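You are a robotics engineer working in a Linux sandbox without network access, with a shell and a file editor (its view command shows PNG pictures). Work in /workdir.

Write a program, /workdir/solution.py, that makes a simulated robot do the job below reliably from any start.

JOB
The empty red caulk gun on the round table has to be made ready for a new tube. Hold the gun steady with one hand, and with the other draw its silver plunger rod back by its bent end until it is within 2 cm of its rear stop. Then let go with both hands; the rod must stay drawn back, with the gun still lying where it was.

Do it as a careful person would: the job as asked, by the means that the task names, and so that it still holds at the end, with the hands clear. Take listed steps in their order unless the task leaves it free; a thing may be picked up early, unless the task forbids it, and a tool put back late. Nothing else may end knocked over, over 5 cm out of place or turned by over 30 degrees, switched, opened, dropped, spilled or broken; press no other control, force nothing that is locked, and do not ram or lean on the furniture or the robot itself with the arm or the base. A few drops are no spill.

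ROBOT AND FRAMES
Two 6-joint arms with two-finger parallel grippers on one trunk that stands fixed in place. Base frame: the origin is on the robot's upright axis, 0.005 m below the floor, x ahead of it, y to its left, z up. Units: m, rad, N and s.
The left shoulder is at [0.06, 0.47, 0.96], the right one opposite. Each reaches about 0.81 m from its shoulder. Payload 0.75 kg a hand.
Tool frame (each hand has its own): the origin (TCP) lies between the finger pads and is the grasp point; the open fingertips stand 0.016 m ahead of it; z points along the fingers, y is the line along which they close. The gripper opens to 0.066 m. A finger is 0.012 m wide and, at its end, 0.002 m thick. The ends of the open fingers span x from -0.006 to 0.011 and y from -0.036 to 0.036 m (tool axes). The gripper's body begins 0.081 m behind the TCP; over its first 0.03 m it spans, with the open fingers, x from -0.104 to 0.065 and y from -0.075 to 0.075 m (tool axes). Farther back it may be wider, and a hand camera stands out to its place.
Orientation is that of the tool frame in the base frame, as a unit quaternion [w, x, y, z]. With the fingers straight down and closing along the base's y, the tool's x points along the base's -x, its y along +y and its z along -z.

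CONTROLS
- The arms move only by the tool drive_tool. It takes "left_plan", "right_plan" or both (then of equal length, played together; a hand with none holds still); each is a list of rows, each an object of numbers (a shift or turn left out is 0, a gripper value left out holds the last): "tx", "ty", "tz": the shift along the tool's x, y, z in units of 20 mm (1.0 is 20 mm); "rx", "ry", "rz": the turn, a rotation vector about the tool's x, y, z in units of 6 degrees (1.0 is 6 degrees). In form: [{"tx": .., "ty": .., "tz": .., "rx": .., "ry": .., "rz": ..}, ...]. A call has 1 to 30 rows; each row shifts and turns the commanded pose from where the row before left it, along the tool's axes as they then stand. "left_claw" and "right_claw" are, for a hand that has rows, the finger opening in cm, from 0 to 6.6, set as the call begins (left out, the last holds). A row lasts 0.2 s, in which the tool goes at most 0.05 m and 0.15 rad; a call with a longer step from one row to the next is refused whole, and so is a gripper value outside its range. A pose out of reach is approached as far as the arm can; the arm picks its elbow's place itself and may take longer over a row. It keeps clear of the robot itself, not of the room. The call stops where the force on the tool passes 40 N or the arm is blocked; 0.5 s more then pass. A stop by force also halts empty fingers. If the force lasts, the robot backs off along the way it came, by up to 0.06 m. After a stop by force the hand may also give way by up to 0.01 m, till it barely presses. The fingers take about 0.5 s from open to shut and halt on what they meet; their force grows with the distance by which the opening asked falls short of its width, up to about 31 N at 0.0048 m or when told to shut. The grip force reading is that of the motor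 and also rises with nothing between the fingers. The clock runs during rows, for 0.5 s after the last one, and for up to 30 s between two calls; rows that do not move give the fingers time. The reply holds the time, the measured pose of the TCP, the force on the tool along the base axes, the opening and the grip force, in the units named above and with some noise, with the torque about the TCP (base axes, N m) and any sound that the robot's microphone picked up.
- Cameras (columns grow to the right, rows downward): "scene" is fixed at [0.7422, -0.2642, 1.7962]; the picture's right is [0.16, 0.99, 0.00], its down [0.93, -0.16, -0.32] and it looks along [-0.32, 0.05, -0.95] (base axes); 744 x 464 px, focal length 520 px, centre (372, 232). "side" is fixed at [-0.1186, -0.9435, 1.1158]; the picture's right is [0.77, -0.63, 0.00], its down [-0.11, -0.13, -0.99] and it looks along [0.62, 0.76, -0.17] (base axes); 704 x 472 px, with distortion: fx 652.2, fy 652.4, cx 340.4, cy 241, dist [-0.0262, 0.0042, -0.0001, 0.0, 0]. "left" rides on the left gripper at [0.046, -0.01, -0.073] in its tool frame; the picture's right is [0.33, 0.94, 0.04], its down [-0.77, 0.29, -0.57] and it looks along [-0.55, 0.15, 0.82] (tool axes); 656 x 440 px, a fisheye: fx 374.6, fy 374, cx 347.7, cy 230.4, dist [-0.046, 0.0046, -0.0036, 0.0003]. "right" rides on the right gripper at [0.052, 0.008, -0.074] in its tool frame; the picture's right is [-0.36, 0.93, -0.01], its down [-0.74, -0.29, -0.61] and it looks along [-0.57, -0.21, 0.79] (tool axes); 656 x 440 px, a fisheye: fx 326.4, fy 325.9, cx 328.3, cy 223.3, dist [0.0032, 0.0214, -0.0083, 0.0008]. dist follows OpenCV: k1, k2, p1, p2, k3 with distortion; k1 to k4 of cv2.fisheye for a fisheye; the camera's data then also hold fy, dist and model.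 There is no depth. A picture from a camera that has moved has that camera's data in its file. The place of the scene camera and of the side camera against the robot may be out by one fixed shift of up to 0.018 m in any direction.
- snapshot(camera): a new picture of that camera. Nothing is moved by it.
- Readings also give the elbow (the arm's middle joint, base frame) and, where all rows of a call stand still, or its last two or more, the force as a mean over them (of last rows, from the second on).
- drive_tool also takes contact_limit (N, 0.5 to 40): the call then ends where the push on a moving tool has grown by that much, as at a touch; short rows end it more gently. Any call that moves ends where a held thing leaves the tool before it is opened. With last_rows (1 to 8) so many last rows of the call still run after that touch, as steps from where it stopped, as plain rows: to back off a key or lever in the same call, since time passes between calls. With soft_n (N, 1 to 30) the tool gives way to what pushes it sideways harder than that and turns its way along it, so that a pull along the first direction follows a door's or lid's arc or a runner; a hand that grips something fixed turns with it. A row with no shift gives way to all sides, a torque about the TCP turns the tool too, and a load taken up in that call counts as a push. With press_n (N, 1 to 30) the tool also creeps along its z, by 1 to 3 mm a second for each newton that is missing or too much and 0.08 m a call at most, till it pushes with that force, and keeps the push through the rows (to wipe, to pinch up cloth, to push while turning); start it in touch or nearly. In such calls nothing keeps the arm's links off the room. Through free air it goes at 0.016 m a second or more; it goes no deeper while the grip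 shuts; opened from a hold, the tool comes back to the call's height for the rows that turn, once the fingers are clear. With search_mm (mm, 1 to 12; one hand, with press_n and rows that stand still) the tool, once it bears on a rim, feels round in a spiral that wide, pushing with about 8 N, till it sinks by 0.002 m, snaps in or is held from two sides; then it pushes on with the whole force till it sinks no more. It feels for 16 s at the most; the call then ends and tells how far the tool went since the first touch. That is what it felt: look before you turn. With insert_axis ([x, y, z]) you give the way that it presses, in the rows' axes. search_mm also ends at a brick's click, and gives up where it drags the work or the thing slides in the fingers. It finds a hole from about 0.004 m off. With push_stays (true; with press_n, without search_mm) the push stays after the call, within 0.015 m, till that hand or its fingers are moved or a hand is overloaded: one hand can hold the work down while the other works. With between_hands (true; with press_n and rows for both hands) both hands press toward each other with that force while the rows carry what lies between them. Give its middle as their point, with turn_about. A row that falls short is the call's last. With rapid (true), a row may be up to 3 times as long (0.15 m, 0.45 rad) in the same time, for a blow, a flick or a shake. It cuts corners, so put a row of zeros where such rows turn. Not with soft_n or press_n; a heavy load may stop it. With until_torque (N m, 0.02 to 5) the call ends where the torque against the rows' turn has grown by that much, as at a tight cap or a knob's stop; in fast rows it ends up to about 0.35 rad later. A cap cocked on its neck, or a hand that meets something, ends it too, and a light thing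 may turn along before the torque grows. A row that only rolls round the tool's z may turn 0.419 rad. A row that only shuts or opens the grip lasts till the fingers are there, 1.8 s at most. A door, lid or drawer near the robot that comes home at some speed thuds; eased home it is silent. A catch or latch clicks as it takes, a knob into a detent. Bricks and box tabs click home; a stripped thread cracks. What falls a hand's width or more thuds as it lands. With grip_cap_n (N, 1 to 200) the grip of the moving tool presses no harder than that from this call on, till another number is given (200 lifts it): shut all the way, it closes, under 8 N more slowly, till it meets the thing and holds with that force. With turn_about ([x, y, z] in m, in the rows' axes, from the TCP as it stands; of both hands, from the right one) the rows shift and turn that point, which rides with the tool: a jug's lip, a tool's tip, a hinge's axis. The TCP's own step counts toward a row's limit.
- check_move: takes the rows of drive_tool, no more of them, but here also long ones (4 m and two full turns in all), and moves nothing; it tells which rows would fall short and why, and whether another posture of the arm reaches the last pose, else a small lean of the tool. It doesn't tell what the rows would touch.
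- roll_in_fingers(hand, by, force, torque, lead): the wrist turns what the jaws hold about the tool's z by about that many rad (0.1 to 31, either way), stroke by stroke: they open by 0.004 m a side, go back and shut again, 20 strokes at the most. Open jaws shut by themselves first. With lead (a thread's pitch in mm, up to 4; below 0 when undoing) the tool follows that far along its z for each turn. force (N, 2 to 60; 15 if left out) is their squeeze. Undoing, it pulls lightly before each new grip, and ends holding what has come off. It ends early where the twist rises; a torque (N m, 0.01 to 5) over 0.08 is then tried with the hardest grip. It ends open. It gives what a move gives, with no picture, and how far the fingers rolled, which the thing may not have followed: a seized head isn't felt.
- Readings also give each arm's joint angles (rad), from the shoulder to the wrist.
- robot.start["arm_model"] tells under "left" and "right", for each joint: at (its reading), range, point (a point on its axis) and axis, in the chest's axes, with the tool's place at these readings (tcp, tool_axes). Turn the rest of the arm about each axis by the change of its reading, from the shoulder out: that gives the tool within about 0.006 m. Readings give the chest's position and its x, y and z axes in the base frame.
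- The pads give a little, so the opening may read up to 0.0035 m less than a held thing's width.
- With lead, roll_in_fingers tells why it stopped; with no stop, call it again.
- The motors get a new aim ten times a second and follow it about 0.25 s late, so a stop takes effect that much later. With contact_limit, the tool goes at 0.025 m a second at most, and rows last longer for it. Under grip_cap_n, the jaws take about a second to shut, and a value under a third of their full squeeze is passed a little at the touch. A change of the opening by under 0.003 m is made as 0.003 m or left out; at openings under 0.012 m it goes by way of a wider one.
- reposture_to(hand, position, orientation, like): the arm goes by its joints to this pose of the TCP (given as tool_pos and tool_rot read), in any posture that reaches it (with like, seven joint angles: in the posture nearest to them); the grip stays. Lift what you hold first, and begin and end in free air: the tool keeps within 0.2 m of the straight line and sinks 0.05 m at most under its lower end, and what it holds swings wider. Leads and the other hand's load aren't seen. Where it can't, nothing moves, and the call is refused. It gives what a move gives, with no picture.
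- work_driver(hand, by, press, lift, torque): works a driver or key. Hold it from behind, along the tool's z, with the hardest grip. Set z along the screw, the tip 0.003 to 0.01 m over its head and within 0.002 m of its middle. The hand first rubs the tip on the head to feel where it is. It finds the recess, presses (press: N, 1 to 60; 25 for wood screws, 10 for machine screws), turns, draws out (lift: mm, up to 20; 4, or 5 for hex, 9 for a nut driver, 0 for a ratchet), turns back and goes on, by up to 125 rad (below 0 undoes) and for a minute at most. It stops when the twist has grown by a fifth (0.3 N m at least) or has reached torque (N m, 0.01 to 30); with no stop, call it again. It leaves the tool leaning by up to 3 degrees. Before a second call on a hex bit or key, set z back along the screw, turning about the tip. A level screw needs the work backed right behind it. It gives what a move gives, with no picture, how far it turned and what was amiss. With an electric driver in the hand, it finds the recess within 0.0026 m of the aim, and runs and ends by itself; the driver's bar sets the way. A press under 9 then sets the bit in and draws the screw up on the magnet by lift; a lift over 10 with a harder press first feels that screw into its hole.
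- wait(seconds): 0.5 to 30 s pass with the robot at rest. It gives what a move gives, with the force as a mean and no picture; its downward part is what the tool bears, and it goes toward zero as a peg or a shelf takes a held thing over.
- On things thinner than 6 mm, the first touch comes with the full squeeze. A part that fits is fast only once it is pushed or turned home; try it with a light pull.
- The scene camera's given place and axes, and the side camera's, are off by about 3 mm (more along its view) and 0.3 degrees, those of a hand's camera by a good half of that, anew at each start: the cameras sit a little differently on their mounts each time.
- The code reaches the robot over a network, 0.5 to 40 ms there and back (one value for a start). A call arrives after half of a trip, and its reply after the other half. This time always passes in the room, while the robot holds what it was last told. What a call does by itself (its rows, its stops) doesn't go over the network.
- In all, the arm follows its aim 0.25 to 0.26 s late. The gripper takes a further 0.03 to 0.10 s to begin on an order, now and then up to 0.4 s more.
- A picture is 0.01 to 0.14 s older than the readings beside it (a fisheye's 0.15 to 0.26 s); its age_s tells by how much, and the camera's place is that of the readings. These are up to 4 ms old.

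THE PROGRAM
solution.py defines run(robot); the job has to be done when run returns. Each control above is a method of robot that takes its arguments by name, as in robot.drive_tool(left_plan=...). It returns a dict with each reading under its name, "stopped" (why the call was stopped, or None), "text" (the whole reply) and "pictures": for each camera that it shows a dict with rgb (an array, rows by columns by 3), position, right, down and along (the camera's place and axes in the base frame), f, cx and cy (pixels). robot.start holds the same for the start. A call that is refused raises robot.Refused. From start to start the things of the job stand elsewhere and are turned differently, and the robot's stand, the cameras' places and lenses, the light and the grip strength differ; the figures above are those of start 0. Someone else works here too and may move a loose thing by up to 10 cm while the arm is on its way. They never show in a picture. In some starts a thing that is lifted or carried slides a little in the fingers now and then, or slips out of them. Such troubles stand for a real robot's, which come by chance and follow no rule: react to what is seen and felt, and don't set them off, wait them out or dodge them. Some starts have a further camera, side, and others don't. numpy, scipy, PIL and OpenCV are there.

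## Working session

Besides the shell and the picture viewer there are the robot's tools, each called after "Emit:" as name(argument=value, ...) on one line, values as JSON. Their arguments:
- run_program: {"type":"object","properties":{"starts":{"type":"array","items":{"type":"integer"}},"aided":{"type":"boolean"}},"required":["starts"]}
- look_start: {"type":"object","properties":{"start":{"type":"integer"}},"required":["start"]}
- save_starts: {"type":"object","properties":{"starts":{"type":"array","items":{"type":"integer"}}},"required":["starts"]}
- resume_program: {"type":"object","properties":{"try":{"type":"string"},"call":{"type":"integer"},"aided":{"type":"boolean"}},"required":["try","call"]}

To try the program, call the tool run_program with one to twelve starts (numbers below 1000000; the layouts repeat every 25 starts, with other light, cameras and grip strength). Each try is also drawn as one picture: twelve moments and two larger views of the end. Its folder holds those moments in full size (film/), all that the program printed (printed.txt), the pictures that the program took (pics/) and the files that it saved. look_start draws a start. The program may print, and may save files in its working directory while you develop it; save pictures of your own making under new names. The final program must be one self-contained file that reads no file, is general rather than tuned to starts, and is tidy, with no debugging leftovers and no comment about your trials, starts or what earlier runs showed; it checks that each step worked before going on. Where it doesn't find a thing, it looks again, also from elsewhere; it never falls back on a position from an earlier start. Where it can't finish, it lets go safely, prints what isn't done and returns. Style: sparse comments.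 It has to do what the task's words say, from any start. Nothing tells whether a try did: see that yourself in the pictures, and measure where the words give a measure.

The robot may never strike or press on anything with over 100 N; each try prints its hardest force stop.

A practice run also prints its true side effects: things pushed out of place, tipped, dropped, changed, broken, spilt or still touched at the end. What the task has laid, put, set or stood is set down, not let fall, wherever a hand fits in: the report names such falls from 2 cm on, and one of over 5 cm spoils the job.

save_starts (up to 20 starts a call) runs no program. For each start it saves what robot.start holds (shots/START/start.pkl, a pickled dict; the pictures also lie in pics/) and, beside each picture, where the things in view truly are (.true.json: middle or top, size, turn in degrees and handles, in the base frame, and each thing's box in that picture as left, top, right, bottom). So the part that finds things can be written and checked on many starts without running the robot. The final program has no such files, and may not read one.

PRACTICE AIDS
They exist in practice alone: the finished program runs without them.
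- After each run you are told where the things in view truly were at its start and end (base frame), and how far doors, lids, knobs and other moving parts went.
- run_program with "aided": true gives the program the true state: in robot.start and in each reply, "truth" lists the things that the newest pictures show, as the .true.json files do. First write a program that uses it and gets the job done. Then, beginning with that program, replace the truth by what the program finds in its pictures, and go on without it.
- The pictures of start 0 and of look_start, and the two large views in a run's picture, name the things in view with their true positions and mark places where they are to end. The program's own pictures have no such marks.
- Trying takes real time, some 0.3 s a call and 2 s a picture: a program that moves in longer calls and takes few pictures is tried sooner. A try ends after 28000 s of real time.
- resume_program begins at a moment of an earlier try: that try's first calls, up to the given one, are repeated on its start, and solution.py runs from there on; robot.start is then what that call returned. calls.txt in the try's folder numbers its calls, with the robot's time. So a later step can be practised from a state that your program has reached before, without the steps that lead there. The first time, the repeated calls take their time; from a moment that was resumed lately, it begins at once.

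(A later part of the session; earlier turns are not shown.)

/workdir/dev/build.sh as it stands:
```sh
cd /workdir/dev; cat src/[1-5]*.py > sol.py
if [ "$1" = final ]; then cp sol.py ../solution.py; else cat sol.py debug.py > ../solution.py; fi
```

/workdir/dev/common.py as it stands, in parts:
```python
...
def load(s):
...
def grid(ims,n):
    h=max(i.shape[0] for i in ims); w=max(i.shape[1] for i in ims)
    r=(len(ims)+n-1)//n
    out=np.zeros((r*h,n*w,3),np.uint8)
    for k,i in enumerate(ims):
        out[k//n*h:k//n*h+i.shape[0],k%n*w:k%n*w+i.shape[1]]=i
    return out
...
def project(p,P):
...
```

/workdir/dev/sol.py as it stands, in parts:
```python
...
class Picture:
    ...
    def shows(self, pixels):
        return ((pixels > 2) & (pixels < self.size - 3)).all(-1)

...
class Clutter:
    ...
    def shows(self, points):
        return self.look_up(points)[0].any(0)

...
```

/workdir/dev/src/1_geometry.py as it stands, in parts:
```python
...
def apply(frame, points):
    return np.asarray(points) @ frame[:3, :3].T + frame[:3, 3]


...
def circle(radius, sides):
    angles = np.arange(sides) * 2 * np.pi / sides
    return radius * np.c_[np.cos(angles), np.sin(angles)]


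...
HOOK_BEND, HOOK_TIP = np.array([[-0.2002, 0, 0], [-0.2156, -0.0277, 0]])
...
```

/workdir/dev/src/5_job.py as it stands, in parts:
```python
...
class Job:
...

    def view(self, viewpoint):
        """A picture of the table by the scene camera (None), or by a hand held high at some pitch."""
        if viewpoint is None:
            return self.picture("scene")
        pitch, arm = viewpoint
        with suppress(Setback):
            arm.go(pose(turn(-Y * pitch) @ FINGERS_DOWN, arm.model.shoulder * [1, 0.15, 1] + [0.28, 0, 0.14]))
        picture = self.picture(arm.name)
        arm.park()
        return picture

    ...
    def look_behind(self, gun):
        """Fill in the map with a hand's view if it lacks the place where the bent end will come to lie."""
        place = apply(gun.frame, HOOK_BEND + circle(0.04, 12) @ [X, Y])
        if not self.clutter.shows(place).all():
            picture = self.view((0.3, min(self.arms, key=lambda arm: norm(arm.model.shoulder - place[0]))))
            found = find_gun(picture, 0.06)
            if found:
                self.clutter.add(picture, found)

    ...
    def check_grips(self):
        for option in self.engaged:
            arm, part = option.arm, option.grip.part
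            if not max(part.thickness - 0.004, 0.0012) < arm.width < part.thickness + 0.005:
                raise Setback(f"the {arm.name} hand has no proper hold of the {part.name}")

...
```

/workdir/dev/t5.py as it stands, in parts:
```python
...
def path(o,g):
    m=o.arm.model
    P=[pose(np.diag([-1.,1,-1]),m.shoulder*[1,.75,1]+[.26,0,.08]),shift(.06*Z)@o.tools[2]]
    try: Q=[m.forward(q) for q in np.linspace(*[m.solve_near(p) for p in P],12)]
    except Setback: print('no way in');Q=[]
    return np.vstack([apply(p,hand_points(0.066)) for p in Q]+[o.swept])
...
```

Emit:
run_program(starts=[649394,1119], aided=true)

```text
start 649394: the program ran to its end; ended at 99 s after 49 calls; force stops 0; side effects: none; picture: runs/025_start649394/film.png
truly, at the start (base frame, m): red caulk gun middle [0.564, 0.011, 0.767], turned 130.0 degrees; red caulk gun rod middle [0.566, -0.056, 0.767], slid to 0.12 (shut 0.0, open 0.16); tape measure middle [0.655, -0.279, 0.754], turned -45.0 degrees; lid middle [0.798, -0.266, 0.963], turned -7.0 degrees; red caulk gun trigger middle [0.635, -0.031, 0.767], turned to -0.0 degrees (shut 0.0, open 24.0); motor oil bottle middle [0.798, -0.266, 0.854], turned -7.0 degrees; chuck key middle [0.75, -0.184, 0.745], turned 155.0 degrees
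truly, at the end (base frame, m): red caulk gun middle [0.564, 0.008, 0.767], turned 130.0 degrees; red caulk gun rod middle [0.64, -0.15, 0.767], slid to 0.0022 (shut 0.0, open 0.16); rag bundle middle [0.672, 0.24, 0.82]
truly, parts that move: red caulk gun rod slides from 0 (shut) to 160 (open) mm: 120 at the start, 2.2 to 120 on the way, 2.2 at the end; red caulk gun trigger turns from 0 (shut) to 24 (open) degrees: -0 at the start, -0 to -0 on the way, -0 at the end
survey rod 0.122 m 0.80 
plan 18.1 left front plate gap 0.151 risk 0.0 1.3 head 0.000 lean 47
plan 12.1 left front plate gap 0.133 risk 0.0 1.4 head 0.010 lean 39
survey rod 0.006 m 0.82 off 0.003

start 1119: the program ran to its end; ended at 89 s after 46 calls; force stops 0; side effects: none; picture: runs/025_start1119/film.png
truly, at the start (base frame, m): red caulk gun middle [0.564, 0.011, 0.767], turned 130.0 degrees; red caulk gun rod middle [0.566, -0.056, 0.767], slid to 0.12 (shut 0.0, open 0.16); tape measure middle [0.655, -0.279, 0.754], turned -45.0 degrees; red caulk gun trigger middle [0.635, -0.031, 0.767], turned to -0.0 degrees (shut 0.0, open 24.0); rag bundle middle [0.672, 0.239, 0.82]; lid middle [0.798, -0.266, 0.963], turned -7.0 degrees; trash bag roll middle [0.698, 0.142, 0.817], turned -85.0 degrees; rag box middle [0.688, 0.193, 0.804], turned -85.0 degrees; chuck key middle [0.75, -0.184, 0.745], turned 155.0 degrees; motor oil bottle middle [0.798, -0.266, 0.854], turned -7.0 degrees
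truly, at the end (base frame, m): red caulk gun middle [0.562, 0.007, 0.767], turned 129.0 degrees; red caulk gun rod middle [0.638, -0.154, 0.767], slid to 0.0001 (shut 0.0, open 0.16); rag bundle middle [0.672, 0.239, 0.82]; tape measure middle [0.655, -0.279, 0.754], turned -45.0 degrees
truly, parts that move: red caulk gun rod slides from 0 (shut) to 160 (open) mm: 120 at the start, -0 to 120 on the way, 0.1 at the end; red caulk gun trigger turns from 0 (shut) to 24 (open) degrees: -0 at the start, -0 to -0 on the way, -0 at the end
survey rod 0.122 m 0.78 
plan 23.3 left front plate gap 0.143 risk 0.0 2.5 head 0.000 lean 47
plan 18.2 left front plate gap 0.126 risk 0.0 2.5 head 0.013 lean 40
survey rod 0.002 m 0.74 off 0.004
```

```bash
cd /workdir/runs/025_start649394; ls clutter*; grep -v miss log.txt | cut -c1-130 | sed -n '22,80p'; python -c "
import cv2,glob,numpy as np,sys
sys.path.insert(0,'/workdir/dev'); import common
ims=[cv2.imread(f) for f in sorted(glob.glob('clutter*'))[:2]]
ims.append(cv2.resize(cv2.imread(sorted(glob.glob('fit*.jpg'))[1]),(596,400)))
film=cv2.imread('film.png')[600:,640:]
a=np.hstack(ims); b=np.hstack([cv2.resize(cv2.imread('pics/000_right.png'),(596,400)),film])
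cv2.imwrite('/workdir/dev/v.png',common.grid([a,b],1))"
```

```text
clutter003.jpg
clutter006.jpg
clutter049.jpg
17 l 4 [0.4095, 0.077, 0.8057] F [-5  4  4] [11  6  5] w 0.0359 0.0659 
18  fit m 0.79 rod 0.1235 [ 0.5874 -0.0994  0.7777] [ -0.1   1.7 129. ] len 900
19 l 4 [0.4181, 0.0773, 0.789] F [-11  15   4] [13  6  6] w 0.0359 0.0659 
20  fit m 0.82 rod 0.1233 [ 0.5877 -0.0982  0.7769] [  0.6   1.7 129. ] len 923
21 l 5 [0.4188, 0.0771, 0.7879] F [-14  18   4] [11  6  5] w 0.0038 0.0659 
22 l 9 [0.4018, 0.0981, 0.7882] F [ 13 -17  -5] [12  6  5] w 0.0038 0.0659 
   TRUE [0.549, 0.027, 0.767] yaw 129.0 tilt 0 rod 0.1197
23  fit m 0.80 rod 0.1218 [ 0.5813 -0.0676  0.7598] [-10.    0.3 128.5] len 1082
24 r 13 [0.562, -0.1624, 0.9215] F [-16 -11  -1] [ 12 -15  -4] w 0.0659 0.0038 
25 r 6 [0.5859, -0.1419, 0.8708] F [-18 -14   2] [ 13 -15  -5] w 0.0659 0.0038 
26  fit m 0.71 rod 0.1210 [ 0.5682 -0.0773  0.7686] [ -6.8   1.  129.4] len 914
27 r 6 [0.5918, -0.147, 0.8359] F [2 2 5] [ 11 -16  -5] w 0.0659 0.0038 
28  fit m 0.65 rod 0.1205 [ 0.5675 -0.0753  0.7658] [ -6.3   1.4 129.4] len 969
29 r 5 [0.6075, -0.1383, 0.8108] F [-17 -14   5] [ 12 -15  -6] w 0.0659 0.0038 
30  fit m 0.58 rod 0.1199 [ 0.5673 -0.0738  0.7653] [ -6.3   1.  129.2] len 1051
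31 r 5 [0.6201, -0.1371, 0.7893] F [-19 -12   5] [ 12 -16  -5] w 0.0319 0.0038 
32  fit m 0.44 rod 0.1199 [ 0.5681 -0.0728  0.7644] [ -5.9   1.6 128.8] len 1111
33 r 4 [0.6322, -0.1343, 0.7733] F [-19 -14   6] [ 11 -15  -5] w 0.0319 0.0038 
34  fit m 0.40 rod 0.1199 [ 0.5695 -0.0717  0.7641] [ -5.6   1.4 128.5] len 883
35 r 5 [0.6337, -0.1342, 0.7743] F [-15 -10   7] [ 10 -16  -6] w 0.0076 0.0038 
36 r 7 [0.6493, -0.1509, 0.7747] F [-16  -8   5] [ 11 -16  -5] w 0.005 0.0038 
37 r 9 [0.6696, -0.1792, 0.7744] F [-22  -9   6] [ 10 -16  -5] w 0.005 0.0038 
38 r 7 [0.6886, -0.2015, 0.774] F [-28 -11   6] [ 10 -16  -5] w 0.005 0.0038 
39 r 7 [0.7061, -0.2239, 0.774] F [-30 -10   4] [ 10 -15  -7] w 0.005 0.0038 
40 r 5 [0.7061, -0.224, 0.774] F [1 0 0] [ 10 -15  -6] w 0.0231 0.0038 
41 r 8 [0.7063, -0.2319, 0.8084] F [29 11 -8] [ 10 -16  -5] w 0.0231 0.0038 
42 r 5 [0.6768, -0.2452, 0.9184] F [26 10 -3] [  9 -16  -5] w 0.0231 0.0038 
43 r 16 [0.3179, -0.3542, 1.0447] F [12  6  4] [ 10 -15  -6] w 0.0659 0.0038 
44 l 9 [0.4159, 0.0768, 0.7878] F [-14  19   5] [13  6  4] w 0.0038 0.0659 
45 l 5 [0.416, 0.0768, 0.7876] F [-8 11  4] [12  6  4] w 0.0197 0.0659 
46 l 8 [0.4153, 0.0783, 0.8242] F [-1  2 -8] [12  6  4] w 0.0197 0.0659 
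47 l 5 [0.4038, 0.1085, 0.9347] F [ 13 -17  -2] [12  6  5] w 0.0197 0.0659 
48 l 12 [0.3177, 0.3531, 1.0426] F [11 -6  3] [13  6  4] w 0.0659 0.0659 
   TRUE [0.564, 0.008, 0.767] yaw 130.0 tilt 0 rod 0.0022
49  fit m 0.82 rod 0.0050 [ 0.5979 -0.0847  0.7592] [ -7.2   0.4 129.3] len 1033
survey rod 0.006 m 0.82 off 0.003
```

View /workdir/dev/v.png

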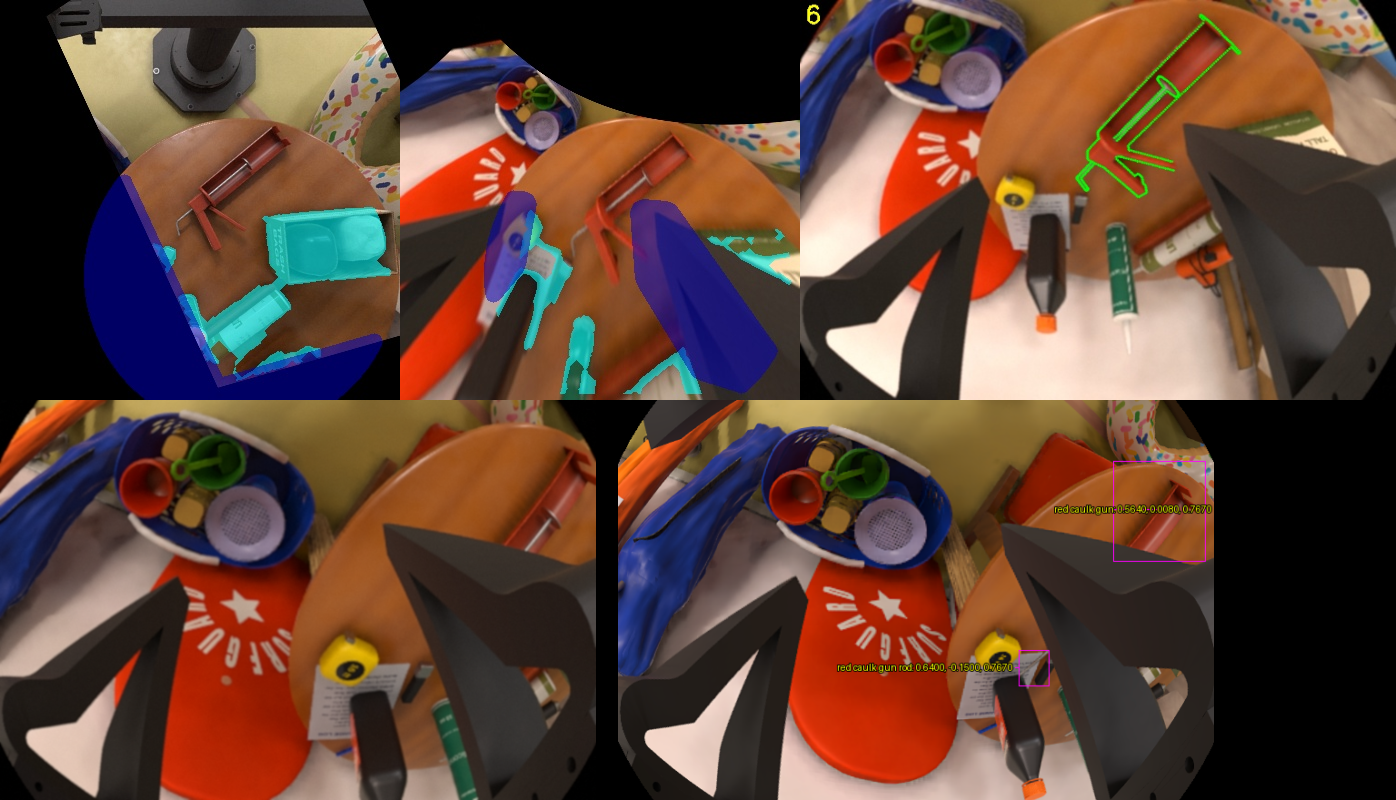

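```bash
cd /workdir/dev; python - <<'E'
p='src/5_job.py'
s=open(p).read()
def rep(a,b):
    global s
    assert s.count(a)==1,a
    s=s.replace(a,b)
rep("def view(self, viewpoint):","def view(self, viewpoint, aside=0.0):")
rep("+ [0.28, 0, 0.14]))","+ [0.28, aside, 0.14]))")
rep('''        place = apply(gun.frame, HOOK_BEND + circle(0.04, 12) @ [X, Y])
        if not self.clutter.shows(place).all():
            picture = self.view((0.3, min(self.arms, key=lambda arm: norm(arm.model.shoulder - place[0]))))
''','''        place = apply(gun.frame, HOOK_BEND)
        if not self.clutter.shows(place + circle(0.04, 12) @ [X, Y]).all():
            nearer = min(self.arms, key=lambda arm: norm(arm.model.shoulder - place))
            picture = self.view((0.3, nearer), 0.45 * place[1])
''')
open(p,'w').write(s)
E
sh build.sh
```

```text
(no output)
```

Emit:
save_starts(starts=[2023,2048,2073,2098,2123,2148,2173,2198,2223,2248,2273,2298,2323,2348])

```text
shots/2023: start.pkl, pics/000_scene.true.json, pics/000_right.true.json, pics/000_left.true.json, pics/000_side.true.json
shots/2048: start.pkl, pics/000_scene.true.json, pics/000_right.true.json, pics/000_left.true.json, pics/000_side.true.json
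shots/2073: start.pkl, pics/000_scene.true.json, pics/000_right.true.json, pics/000_left.true.json, pics/000_side.true.json
shots/2098: start.pkl, pics/000_scene.true.json, pics/000_right.true.json, pics/000_left.true.json, pics/000_side.true.json
shots/2123: start.pkl, pics/000_scene.true.json, pics/000_right.true.json, pics/000_left.true.json, pics/000_side.true.json
shots/2148: start.pkl, pics/000_scene.true.json, pics/000_right.true.json, pics/000_left.true.json, pics/000_side.true.json
shots/2173: start.pkl, pics/000_scene.true.json, pics/000_right.true.json, pics/000_left.true.json, pics/000_side.true.json
shots/2198: start.pkl, pics/000_scene.true.json, pics/000_right.true.json, pics/000_left.true.json, pics/000_side.true.json
shots/2223: start.pkl, pics/000_scene.true.json, pics/000_right.true.json, pics/000_left.true.json, pics/000_side.true.json
shots/2248: start.pkl, pics/000_scene.true.json, pics/000_right.true.json, pics/000_left.true.json, pics/000_side.true.json
shots/2273: start.pkl, pics/000_scene.true.json, pics/000_right.true.json, pics/000_left.true.json, pics/000_side.true.json
shots/2298: start.pkl, pics/000_scene.true.json, pics/000_right.true.json, pics/000_left.true.json, pics/000_side.true.json
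shots/2323: start.pkl, pics/000_scene.true.json, pics/000_right.true.json, pics/000_left.true.json, pics/000_side.true.json
shots/2348: start.pkl, pics/000_scene.true.json, pics/000_right.true.json, pics/000_left.true.json, pics/000_side.true.json
```

```bash
cd /workdir/dev; python - <<'E'
import common,numpy as np
for s in [2023, 2048, 2073, 2098, 2123, 2148, 2173, 2198, 2223, 2248, 2273, 2298, 2323, 2348]:
    c=common.load(s)[0]['pictures']['scene']; q=common.project(c,[.57,-.35,.76]); h,w=c['rgb'].shape[:2]
    print(s,round(min(q[0],q[1],w-q[0],h-q[1])),end='; ')
E
```

```text
2023 207; 2048 123; 2073 133; 2098 157; 2123 112; 2148 115; 2173 -4; 2198 147; 2223 70; 2248 179; 2273 202; 2298 75; 2323 151; 2348 181; 
```

Emit:
run_program(starts=[2173,1144,1194,81623], aided=true)

```text
start 2173: the program ran to its end; ended at 160 s after 86 calls; force stops 0; side effects: none; picture: runs/027_start2173/film.png
truly, at the start (base frame, m): red caulk gun middle [0.506, -0.09, 0.759], turned 108.0 degrees; red caulk gun rod middle [0.483, -0.153, 0.759], slid to 0.12 (shut 0.0, open 0.16); tape measure middle [0.604, -0.346, 0.748], turned -49.0 degrees; lid middle [0.748, -0.344, 0.93], turned -11.0 degrees; red caulk gun trigger middle [0.556, -0.155, 0.759], turned to -0.0 degrees (shut 0.0, open 24.0); motor oil bottle middle [0.748, -0.344, 0.833], turned -11.0 degrees; chuck key middle [0.705, -0.259, 0.737], turned 151.0 degrees; service leaflet middle [0.732, -0.364, 0.73], its own corners [[0.664, -0.263, 0.73], [0.614, -0.394, 0.73], [0.801, -0.465, 0.73], [0.851, -0.334, 0.729]], 100% lying open; trash bag roll middle [0.675, 0.074, 0.805], turned -89.0 degrees; rag bundle middle [0.659, 0.17, 0.812]
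truly, at the end (base frame, m): red caulk gun middle [0.499, -0.097, 0.759], turned 106.0 degrees; red caulk gun rod middle [0.505, -0.273, 0.759], slid to 0.0021 (shut 0.0, open 0.16); red caulk gun trigger middle [0.547, -0.164, 0.759], turned to -0.0 degrees (shut 0.0, open 24.0); tape measure middle [0.604, -0.346, 0.748], turned -49.0 degrees; lid middle [0.748, -0.344, 0.93], turned -11.0 degrees
truly, parts that move: red caulk gun rod slides from 0 (shut) to 160 (open) mm: 120 at the start, 2.1 to 120 on the way, 2.1 at the end; red caulk gun trigger turns from 0 (shut) to 24 (open) degrees: -0 at the start, -0 to -0 on the way, -0 at the end
survey rod 0.120 m 0.77 
plan 8.0 left front plate gap 0.154 risk 0.0 1.7 head 0.051 lean 15
swing -7.0
swing -3.0000000000000004
SETBACK the right hand has no proper hold of the bent end
survey rod 0.120 m 0.80 off 0.009
plan 6.8 left front plate gap 0.194 risk 0.0 1.2 head 0.058 lean 25
swing -4.0
survey rod 0.004 m 0.81 off 0.009

start 1144: the program ran to its end; ended at 87 s after 47 calls; force stops 0; side effects: none; picture: runs/027_start1144/film.png
truly, at the start (base frame, m): red caulk gun middle [0.564, 0.011, 0.767], turned 130.0 degrees; red caulk gun rod middle [0.566, -0.056, 0.767], slid to 0.12 (shut 0.0, open 0.16); tape measure middle [0.655, -0.279, 0.754], turned -45.0 degrees; lid middle [0.798, -0.266, 0.963], turned -7.0 degrees; red caulk gun trigger middle [0.635, -0.031, 0.767], turned to -0.0 degrees (shut 0.0, open 24.0); motor oil bottle middle [0.798, -0.266, 0.854], turned -7.0 degrees; rag bundle middle [0.672, 0.239, 0.82]; trash bag roll middle [0.698, 0.142, 0.817], turned -85.0 degrees; chuck key middle [0.75, -0.184, 0.745], turned 155.0 degrees; rag box middle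 [0.688, 0.193, 0.804], turned -85.0 degrees; service leaflet middle [0.784, -0.288, 0.737], its own corners [[0.709, -0.192, 0.737], [0.668, -0.325, 0.737], [0.86, -0.384, 0.737], [0.9, -0.25, 0.737]], 100% lying open
truly, at the end (base frame, m): red caulk gun middle [0.565, 0.006, 0.767], turned 129.0 degrees; red caulk gun rod middle [0.638, -0.149, 0.767], slid to 0.0066 (shut 0.0, open 0.16); rag bundle middle [0.672, 0.239, 0.82]
truly, parts that move: red caulk gun rod slides from 0 (shut) to 160 (open) mm: 120 at the start, 6.5 to 122.7 on the way, 6.6 at the end; red caulk gun trigger turns from 0 (shut) to 24 (open) degrees: -0 at the start, -0 to -0 on the way, -0 at the end
survey rod 0.122 m 0.80 
plan 22.1 left front plate gap 0.149 risk 0.0 2.3 head 0.000 lean 43
plan 19.0 left front plate gap 0.128 risk 0.0 2.3 head 0.004 lean 41
survey rod 0.008 m 0.81 off 0.004

start 1194: the program ran to its end; ended at 89 s after 48 calls; force stops 0; side effects: none; picture: runs/027_start1194/film.png
truly, at the start (base frame, m): red caulk gun middle [0.564, 0.011, 0.767], turned 130.0 degrees; red caulk gun rod middle [0.566, -0.056, 0.767], slid to 0.12 (shut 0.0, open 0.16); red caulk gun trigger middle [0.635, -0.031, 0.767], turned to -0.0 degrees (shut 0.0, open 24.0); trash bag roll middle [0.698, 0.143, 0.817], turned -85.0 degrees; rag bundle middle [0.672, 0.24, 0.82]; tape measure middle [0.655, -0.279, 0.754], turned -45.0 degrees; rag box middle [0.688, 0.193, 0.804], turned -85.0 degrees
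truly, at the end (base frame, m): red caulk gun middle [0.563, 0.007, 0.767], turned 130.0 degrees; red caulk gun rod middle [0.64, -0.15, 0.767], slid to 0.003 (shut 0.0, open 0.16); rag bundle middle [0.672, 0.24, 0.82]
truly, parts that move: red caulk gun rod slides from 0 (shut) to 160 (open) mm: 120 at the start, 2.9 to 120.4 on the way, 3 at the end; red caulk gun trigger turns from 0 (shut) to 24 (open) degrees: -0 at the start, -0 to -0 on the way, -0 at the end
survey rod 0.122 m 0.80 
plan 22.2 left front plate gap 0.144 risk 0.0 2.2 head 0.000 lean 48
plan 17.8 left front plate gap 0.127 risk 0.0 2.2 head 0.010 lean 41
survey rod 0.006 m 0.79 off 0.004

start 81623: the program ran to its end; ended at 88 s after 46 calls; force stops 0; side effects: none; picture: runs/027_start81623/film.png
truly, at the start (base frame, m): red caulk gun middle [0.506, -0.09, 0.759], turned 108.0 degrees; red caulk gun rod middle [0.483, -0.153, 0.759], slid to 0.12 (shut 0.0, open 0.16); tape measure middle [0.604, -0.346, 0.748], turned -49.0 degrees; lid middle [0.748, -0.344, 0.93], turned -11.0 degrees; red caulk gun trigger middle [0.556, -0.155, 0.759], turned to -0.0 degrees (shut 0.0, open 24.0); trash bag roll middle [0.675, 0.074, 0.805], turned -89.0 degrees; motor oil bottle middle [0.748, -0.344, 0.833], turned -11.0 degrees; rag bundle middle [0.659, 0.17, 0.812]; rag box middle [0.67, 0.122, 0.792], turned -89.0 degrees; chuck key middle [0.705, -0.259, 0.737], turned 151.0 degrees; service leaflet middle [0.732, -0.364, 0.73], its own corners [[0.664, -0.263, 0.73], [0.614, -0.394, 0.73], [0.801, -0.465, 0.73], [0.851, -0.334, 0.729]], 100% lying open
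truly, at the end (base frame, m): red caulk gun middle [0.504, -0.1, 0.759], turned 106.0 degrees; red caulk gun rod middle [0.512, -0.275, 0.759], slid to 0.0019 (shut 0.0, open 0.16); red caulk gun trigger middle [0.552, -0.166, 0.759], turned to -0.0 degrees (shut 0.0, open 24.0); tape measure middle [0.604, -0.346, 0.748], turned -49.0 degrees; lid middle [0.748, -0.344, 0.93], turned -11.0 degrees
truly, parts that move: red caulk gun rod slides from 0 (shut) to 160 (open) mm: 120 at the start, 1.9 to 120 on the way, 1.9 at the end; red caulk gun trigger turns from 0 (shut) to 24 (open) degrees: -0 at the start, -0 to -0 on the way, -0 at the end
survey rod 0.120 m 0.82 
plan 6.1 left front plate gap 0.134 risk 0.0 1.2 head 0.060 lean 24
swing -5.0
swing -2.0
survey rod 0.004 m 0.86 off 0.008
```

```bash
cd /workdir/runs/027_start2173; awk '/^23 /,/SETBACK/' log.txt | cut -c1-120; python -c "
import cv2,glob,numpy as np,sys
sys.path.insert(0,'/workdir/dev'); import common
ims=[cv2.imread(f) for f in sorted(glob.glob('clutter*'))[:2]]
fs=[f for f in sorted(glob.glob('fit*.jpg')) if int(f[3:6])<40]
ims.append(cv2.resize(cv2.imread(fs[-1]),(596,400)))
cv2.imwrite('/workdir/dev/v.png',np.hstack(ims))"; cat ../023_start601635/calls.txt | awk '{printf "%s:%s%s ",$1,$2,substr($4,1,1)}'; ls ../023_start601635/pics/*.png | xargs -n1 basename | tr '\n' ' '
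```

```text
23  fit m 0.79 rod 0.1177 [ 0.4952 -0.1948  0.7525] [ -1.2  -2.1 107.4] len 845
24 r 9 [0.5192, -0.2761, 0.8268] F [-9 -3  3] [-4  4  4] w 0.0659 0.0035 
25  fit m 0.67 rod 0.1176 [ 0.4951 -0.1942  0.7529] [  0.   -1.7 108.1] len 961
   miss [ 1.6 -1.5  0.5] [-1.2 -1.2  1.1] 
26 r 5 [0.5281, -0.2767, 0.7961] F [-15  -6   4] [-4  5  4] w 0.0659 0.0035 
27  fit m 0.72 rod 0.1182 [ 0.4952 -0.1945  0.7542] [  0.4  -1.  107.9] len 1077
   miss [-0.9 -2.   4.9] [-0.6  0.1 -0.4] 
28 r 4 [0.5299, -0.2765, 0.7787] F [-15  -7   5] [-4  5  4] w 0.032 0.0035 
29  fit m 0.73 rod 0.1184 [ 0.4955 -0.1941  0.7552] [  0.6  -0.8 107.9] len 1207
   miss [ 1.2 -2.5  0.4] [-0.2  0.2 -0.3] 
30 r 4 [0.534, -0.2764, 0.755] F [-16  -8   5] [-3  5  4] w 0.032 0.0035 
31  fit m 0.72 rod 0.1186 [ 0.4956 -0.194   0.7556] [  0.5  -0.  107.8] len 1004
   miss [ 2.1 -2.   4.1] [-0.3  0.7 -0.3] 
32 r 5 [0.5344, -0.276, 0.7552] F [-13  -7   5] [-3  4  4] w 0.0019 0.0035 
swing -7.0
swing -3.0000000000000004
33 r 10 [0.4977, -0.291, 0.7552] F [18  9 -9] [-5  4  4] w 0.0016 0.0045 
SETBACK the right hand has no proper hold of the bent end
1:3.2d 2:5.1d 3:5.2s 4:16.1d 5:17.9d 6:17.9s 7:20.2d 8:20.2s 9:22.1d 10:22.1s 11:23.6d 12:23.6s 13:24.0s 14:31.8d 15:31.8s 16:33.3d 17:33.4s 18:34.8d 19:34.8s 20:36.9d 21:39.0d 22:40.5d 23:44.5d 24:44.5s 25:54.0d 26:55.5d 27:55.6s 28:57.9d 29:57.9s 30:59.8d 31:59.8s 32:60.1s 33:66.2d 34:66.2s 35:67.7d 36:67.7s 37:69.1d 38:69.2s 39:70.8d 40:70.8s 41:72.9d 42:72.9s 43:77.5d 44:79.2d 45:79.2s 46:81.9d 47:81.9s 48:83.7d 49:83.7s 50:85.3d 51:85.3s 52:86.9d 53:86.9s 54:88.8d 55:90.8d 56:92.7d 57:94.7d 58:96.7d 59:98.4d 60:100.5d 61:102.3d 62:106.8d 63:108.6d 64:110.7d 65:112.2d 66:116.4d 67:116.4s 000_left.png 000_right.png 000_scene.png 000_side.png 004_scene.png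 008_left.png 010_left.png 013_left.png 015_left.png 016_scene.png 019_left.png 021_left.png 023_left.png 030_scene.png 034_left.png 036_left.png 039_left.png 040_scene.png 043_left.png 045_left.png 047_left.png 049_left.png 052_scene.png 056_right.png 058_right.png 060_right.png 063_right.png 065_right.png 084_scene.png 
```

View /workdir/dev/v.png

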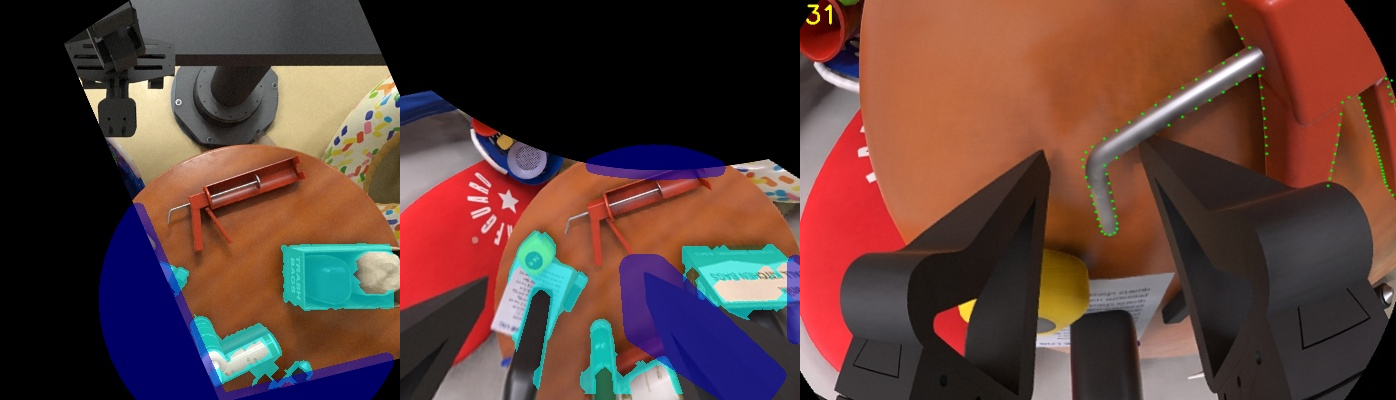

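```bash
cd /workdir/runs; python - <<'E'
import glob,pickle,numpy as np
out=[]
for f in sorted(glob.glob('*/moves.pkl')):
    M=pickle.load(open(f,'rb')); cur={}
    for m in M:
        h=m['hand']
        if m.get('claw') is not None:
            if h in cur: out.append((min(cur[h]),len(cur[h]),f.split('/')[0])); del cur[h]
            if m['claw']==0: cur[h]=[]
        for k in cur: cur[k].append(m['rep'][k+'_width'])
out.sort(); print(len(out)); print(out[:24])
E
```

```text
186
[(0.0008, 1, '019_start19'), (0.0016, 2, '027_start2173'), (0.002, 5, '014_start121'), (0.0022, 5, '013_start100'), (0.0022, 7, '027_start2173'), (0.0023, 1, '008_start60'), (0.0023, 1, '008_start60'), (0.0027, 1, '008_start60'), (0.0027, 3, '019_start19'), (0.0027, 5, '014_start120'), (0.0027, 5, '017_start0'), (0.0027, 5, '017_start15'), (0.0029, 3, '019_start22'), (0.0029, 5, '013_start113'), (0.003, 1, '008_start60'), (0.003, 5, '011_start60'), (0.003, 5, '014_start110'), (0.0031, 1, '008_start51'), (0.0031, 5, '011_start73'), (0.0031, 5, '013_start112'), (0.0031, 5, '014_start106'), (0.0031, 5, '017_start21'), (0.0031, 7, '012_start73'), (0.0032, 1, '008_start51')]
```

Emit:
run_program(starts=[601635], aided=true)

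```text
start 601635: the program ran to its end; ended at 82 s after 46 calls; force stops 0; side effects: none; picture: runs/028_start601635/film.png
truly, at the start (base frame, m): red caulk gun middle [0.565, -0.091, 0.758], turned 39.0 degrees; red caulk gun rod middle [0.498, -0.092, 0.758], slid to 0.12 (shut 0.0, open 0.16); red caulk gun trigger middle [0.523, -0.161, 0.758], turned to -0.0 degrees (shut 0.0, open 24.0); tape measure middle [0.658, -0.265, 0.746], turned -41.0 degrees; lid middle [0.8, -0.242, 0.944], turned -3.0 degrees; trash bag roll middle [0.671, 0.159, 0.808], turned -81.0 degrees; motor oil bottle middle [0.8, -0.242, 0.84], turned -3.0 degrees; rag bundle middle [0.639, 0.254, 0.811]; rag box middle [0.659, 0.208, 0.794], turned -81.0 degrees; service leaflet middle [0.787, -0.264, 0.728], its own corners [[0.705, -0.174, 0.728], [0.674, -0.31, 0.728], [0.869, -0.355, 0.728], [0.9, -0.219, 0.728]], 100% lying open
truly, at the end (base frame, m): red caulk gun middle [0.564, -0.094, 0.758], turned 39.0 degrees; red caulk gun rod middle [0.411, -0.165, 0.758], slid to 0.0091 (shut 0.0, open 0.16); red caulk gun trigger middle [0.522, -0.164, 0.758], turned to -0.0 degrees (shut 0.0, open 24.0); rag bundle middle [0.639, 0.254, 0.811]
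truly, parts that move: red caulk gun rod slides from 0 (shut) to 160 (open) mm: 120 at the start, 9 to 120 on the way, 9.1 at the end; red caulk gun trigger turns from 0 (shut) to 24 (open) degrees: -0 at the start, -0 to -0 on the way, -0 at the end
survey rod 0.118 m 0.78 
plan 4.7 left rear disc gap 0.035 risk 0.0 0.0 head 0.142 lean 33
survey rod 0.008 m 0.75 off 0.003
```

```bash
cd /workdir/runs; sed -n '5,32p' 028_start601635/log.txt | cut -c1-110; cd ../dev; sed -i 's/max(part.thickness - 0.004, 0.0012)/max(part.thickness - 0.005, 0.0012)/' src/5_job.py; sh build.sh final; python -m pyflakes ../solution.py 2>&1 | head; awk 'length>120' ../solution.py
```

```text
survey rod 0.118 m 0.78 
plan 4.7 left rear disc gap 0.035 risk 0.0 0.0 head 0.142 lean 33
4 l 17 [0.4353, -0.0391, 0.9489] F [-12  19  -1] [12  4  4] w 0.0659 0.0659 
5 l 6 [0.4438, -0.0686, 0.8934] F [-14  21   0] [12  4  5] w 0.0659 0.0659 
6  fit m 0.82 rod 0.1199 [ 0.457  -0.1219  0.7663] [-1.1  2.6 40.8] len 2019
7 l 7 [0.4355, -0.0686, 0.8486] F [ 14 -20  -5] [12  6  5] w 0.0659 0.0659 
8  fit m 0.81 rod 0.1201 [ 0.4586 -0.1184  0.7653] [-0.7  2.8 41.1] len 1969
   miss [ 4. -3.  3.] [0.3 0.2 0.4] 
9 l 5 [0.4504, -0.0811, 0.8325] F [-12  15   5] [12  4  5] w 0.0659 0.0659 
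10  fit m 0.78 rod 0.1205 [ 0.4591 -0.1176  0.7647] [-0.2  2.9 40.9] len 2025
   miss [-5.9 -1.  -2.7] [-0.2 -0.5 -0.3] 
11  fit m 0.77 rod 0.1181 [ 0.474  -0.1291  0.7638] [-3.9  0.1 39.5] len 935
11  fit m 0.78 rod 0.1183 [ 0.4739 -0.1292  0.762 ] [-4.7  0.1 39.5] len 936
12 l 5 [0.4607, -0.0938, 0.8155] F [-11  17   5] [12  4  4] w 0.03 0.0659 
13  fit m 0.70 rod 0.1205 [ 0.4597 -0.1166  0.7641] [-0.3  2.7 40.8] len 1999
   miss [-9.  -2.  -1.9] [ 0.  -0.9 -0.1] 
14 l 3 [0.4574, -0.0892, 0.8053] F [ 3 -6  4] [13  4  5] w 0.03 0.0659 
15  fit m 0.66 rod 0.1205 [ 0.4604 -0.1165  0.7644] [-0.5  2.7 41. ] len 1900
   miss [ 2.6 -1.5  1.4] [ 0.4  0.  -0.1] 
16 l 4 [0.47, -0.102, 0.7945] F [-10  17   7] [12  6  6] w 0.03 0.0659 
17  fit m 0.69 rod 0.1206 [ 0.4599 -0.1156  0.7639] [-1.   2.7 40.8] len 1958
   miss [-3.7 -0.2  0.5] [ 0.  -0.  -0.7] 
18 l 5 [0.4711, -0.102, 0.7944] F [-5 10  6] [12  5  5] w 0.0057 0.0659 
   TRUE [0.565, -0.091, 0.758] yaw 40.0 tilt 0 rod 0.12
19  fit m 0.76 rod 0.1181 [ 0.4741 -0.1294  0.7638] [-4.   0.1 39.5] len 904
20 r 19 [0.3985, -0.2767, 0.9291] F [1 1 7] [-6  9  7] w 0.0659 0.0057 
21 r 6 [0.4234, -0.2594, 0.8748] F [-11  -5   3] [-6 10  6] w 0.0659 0.0057 
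22  fit m 0.75 rod 0.1186 [ 0.473  -0.1225  0.7647] [-1.  -1.6 37.7] len 946
python3.13: No module named pyflakes
```

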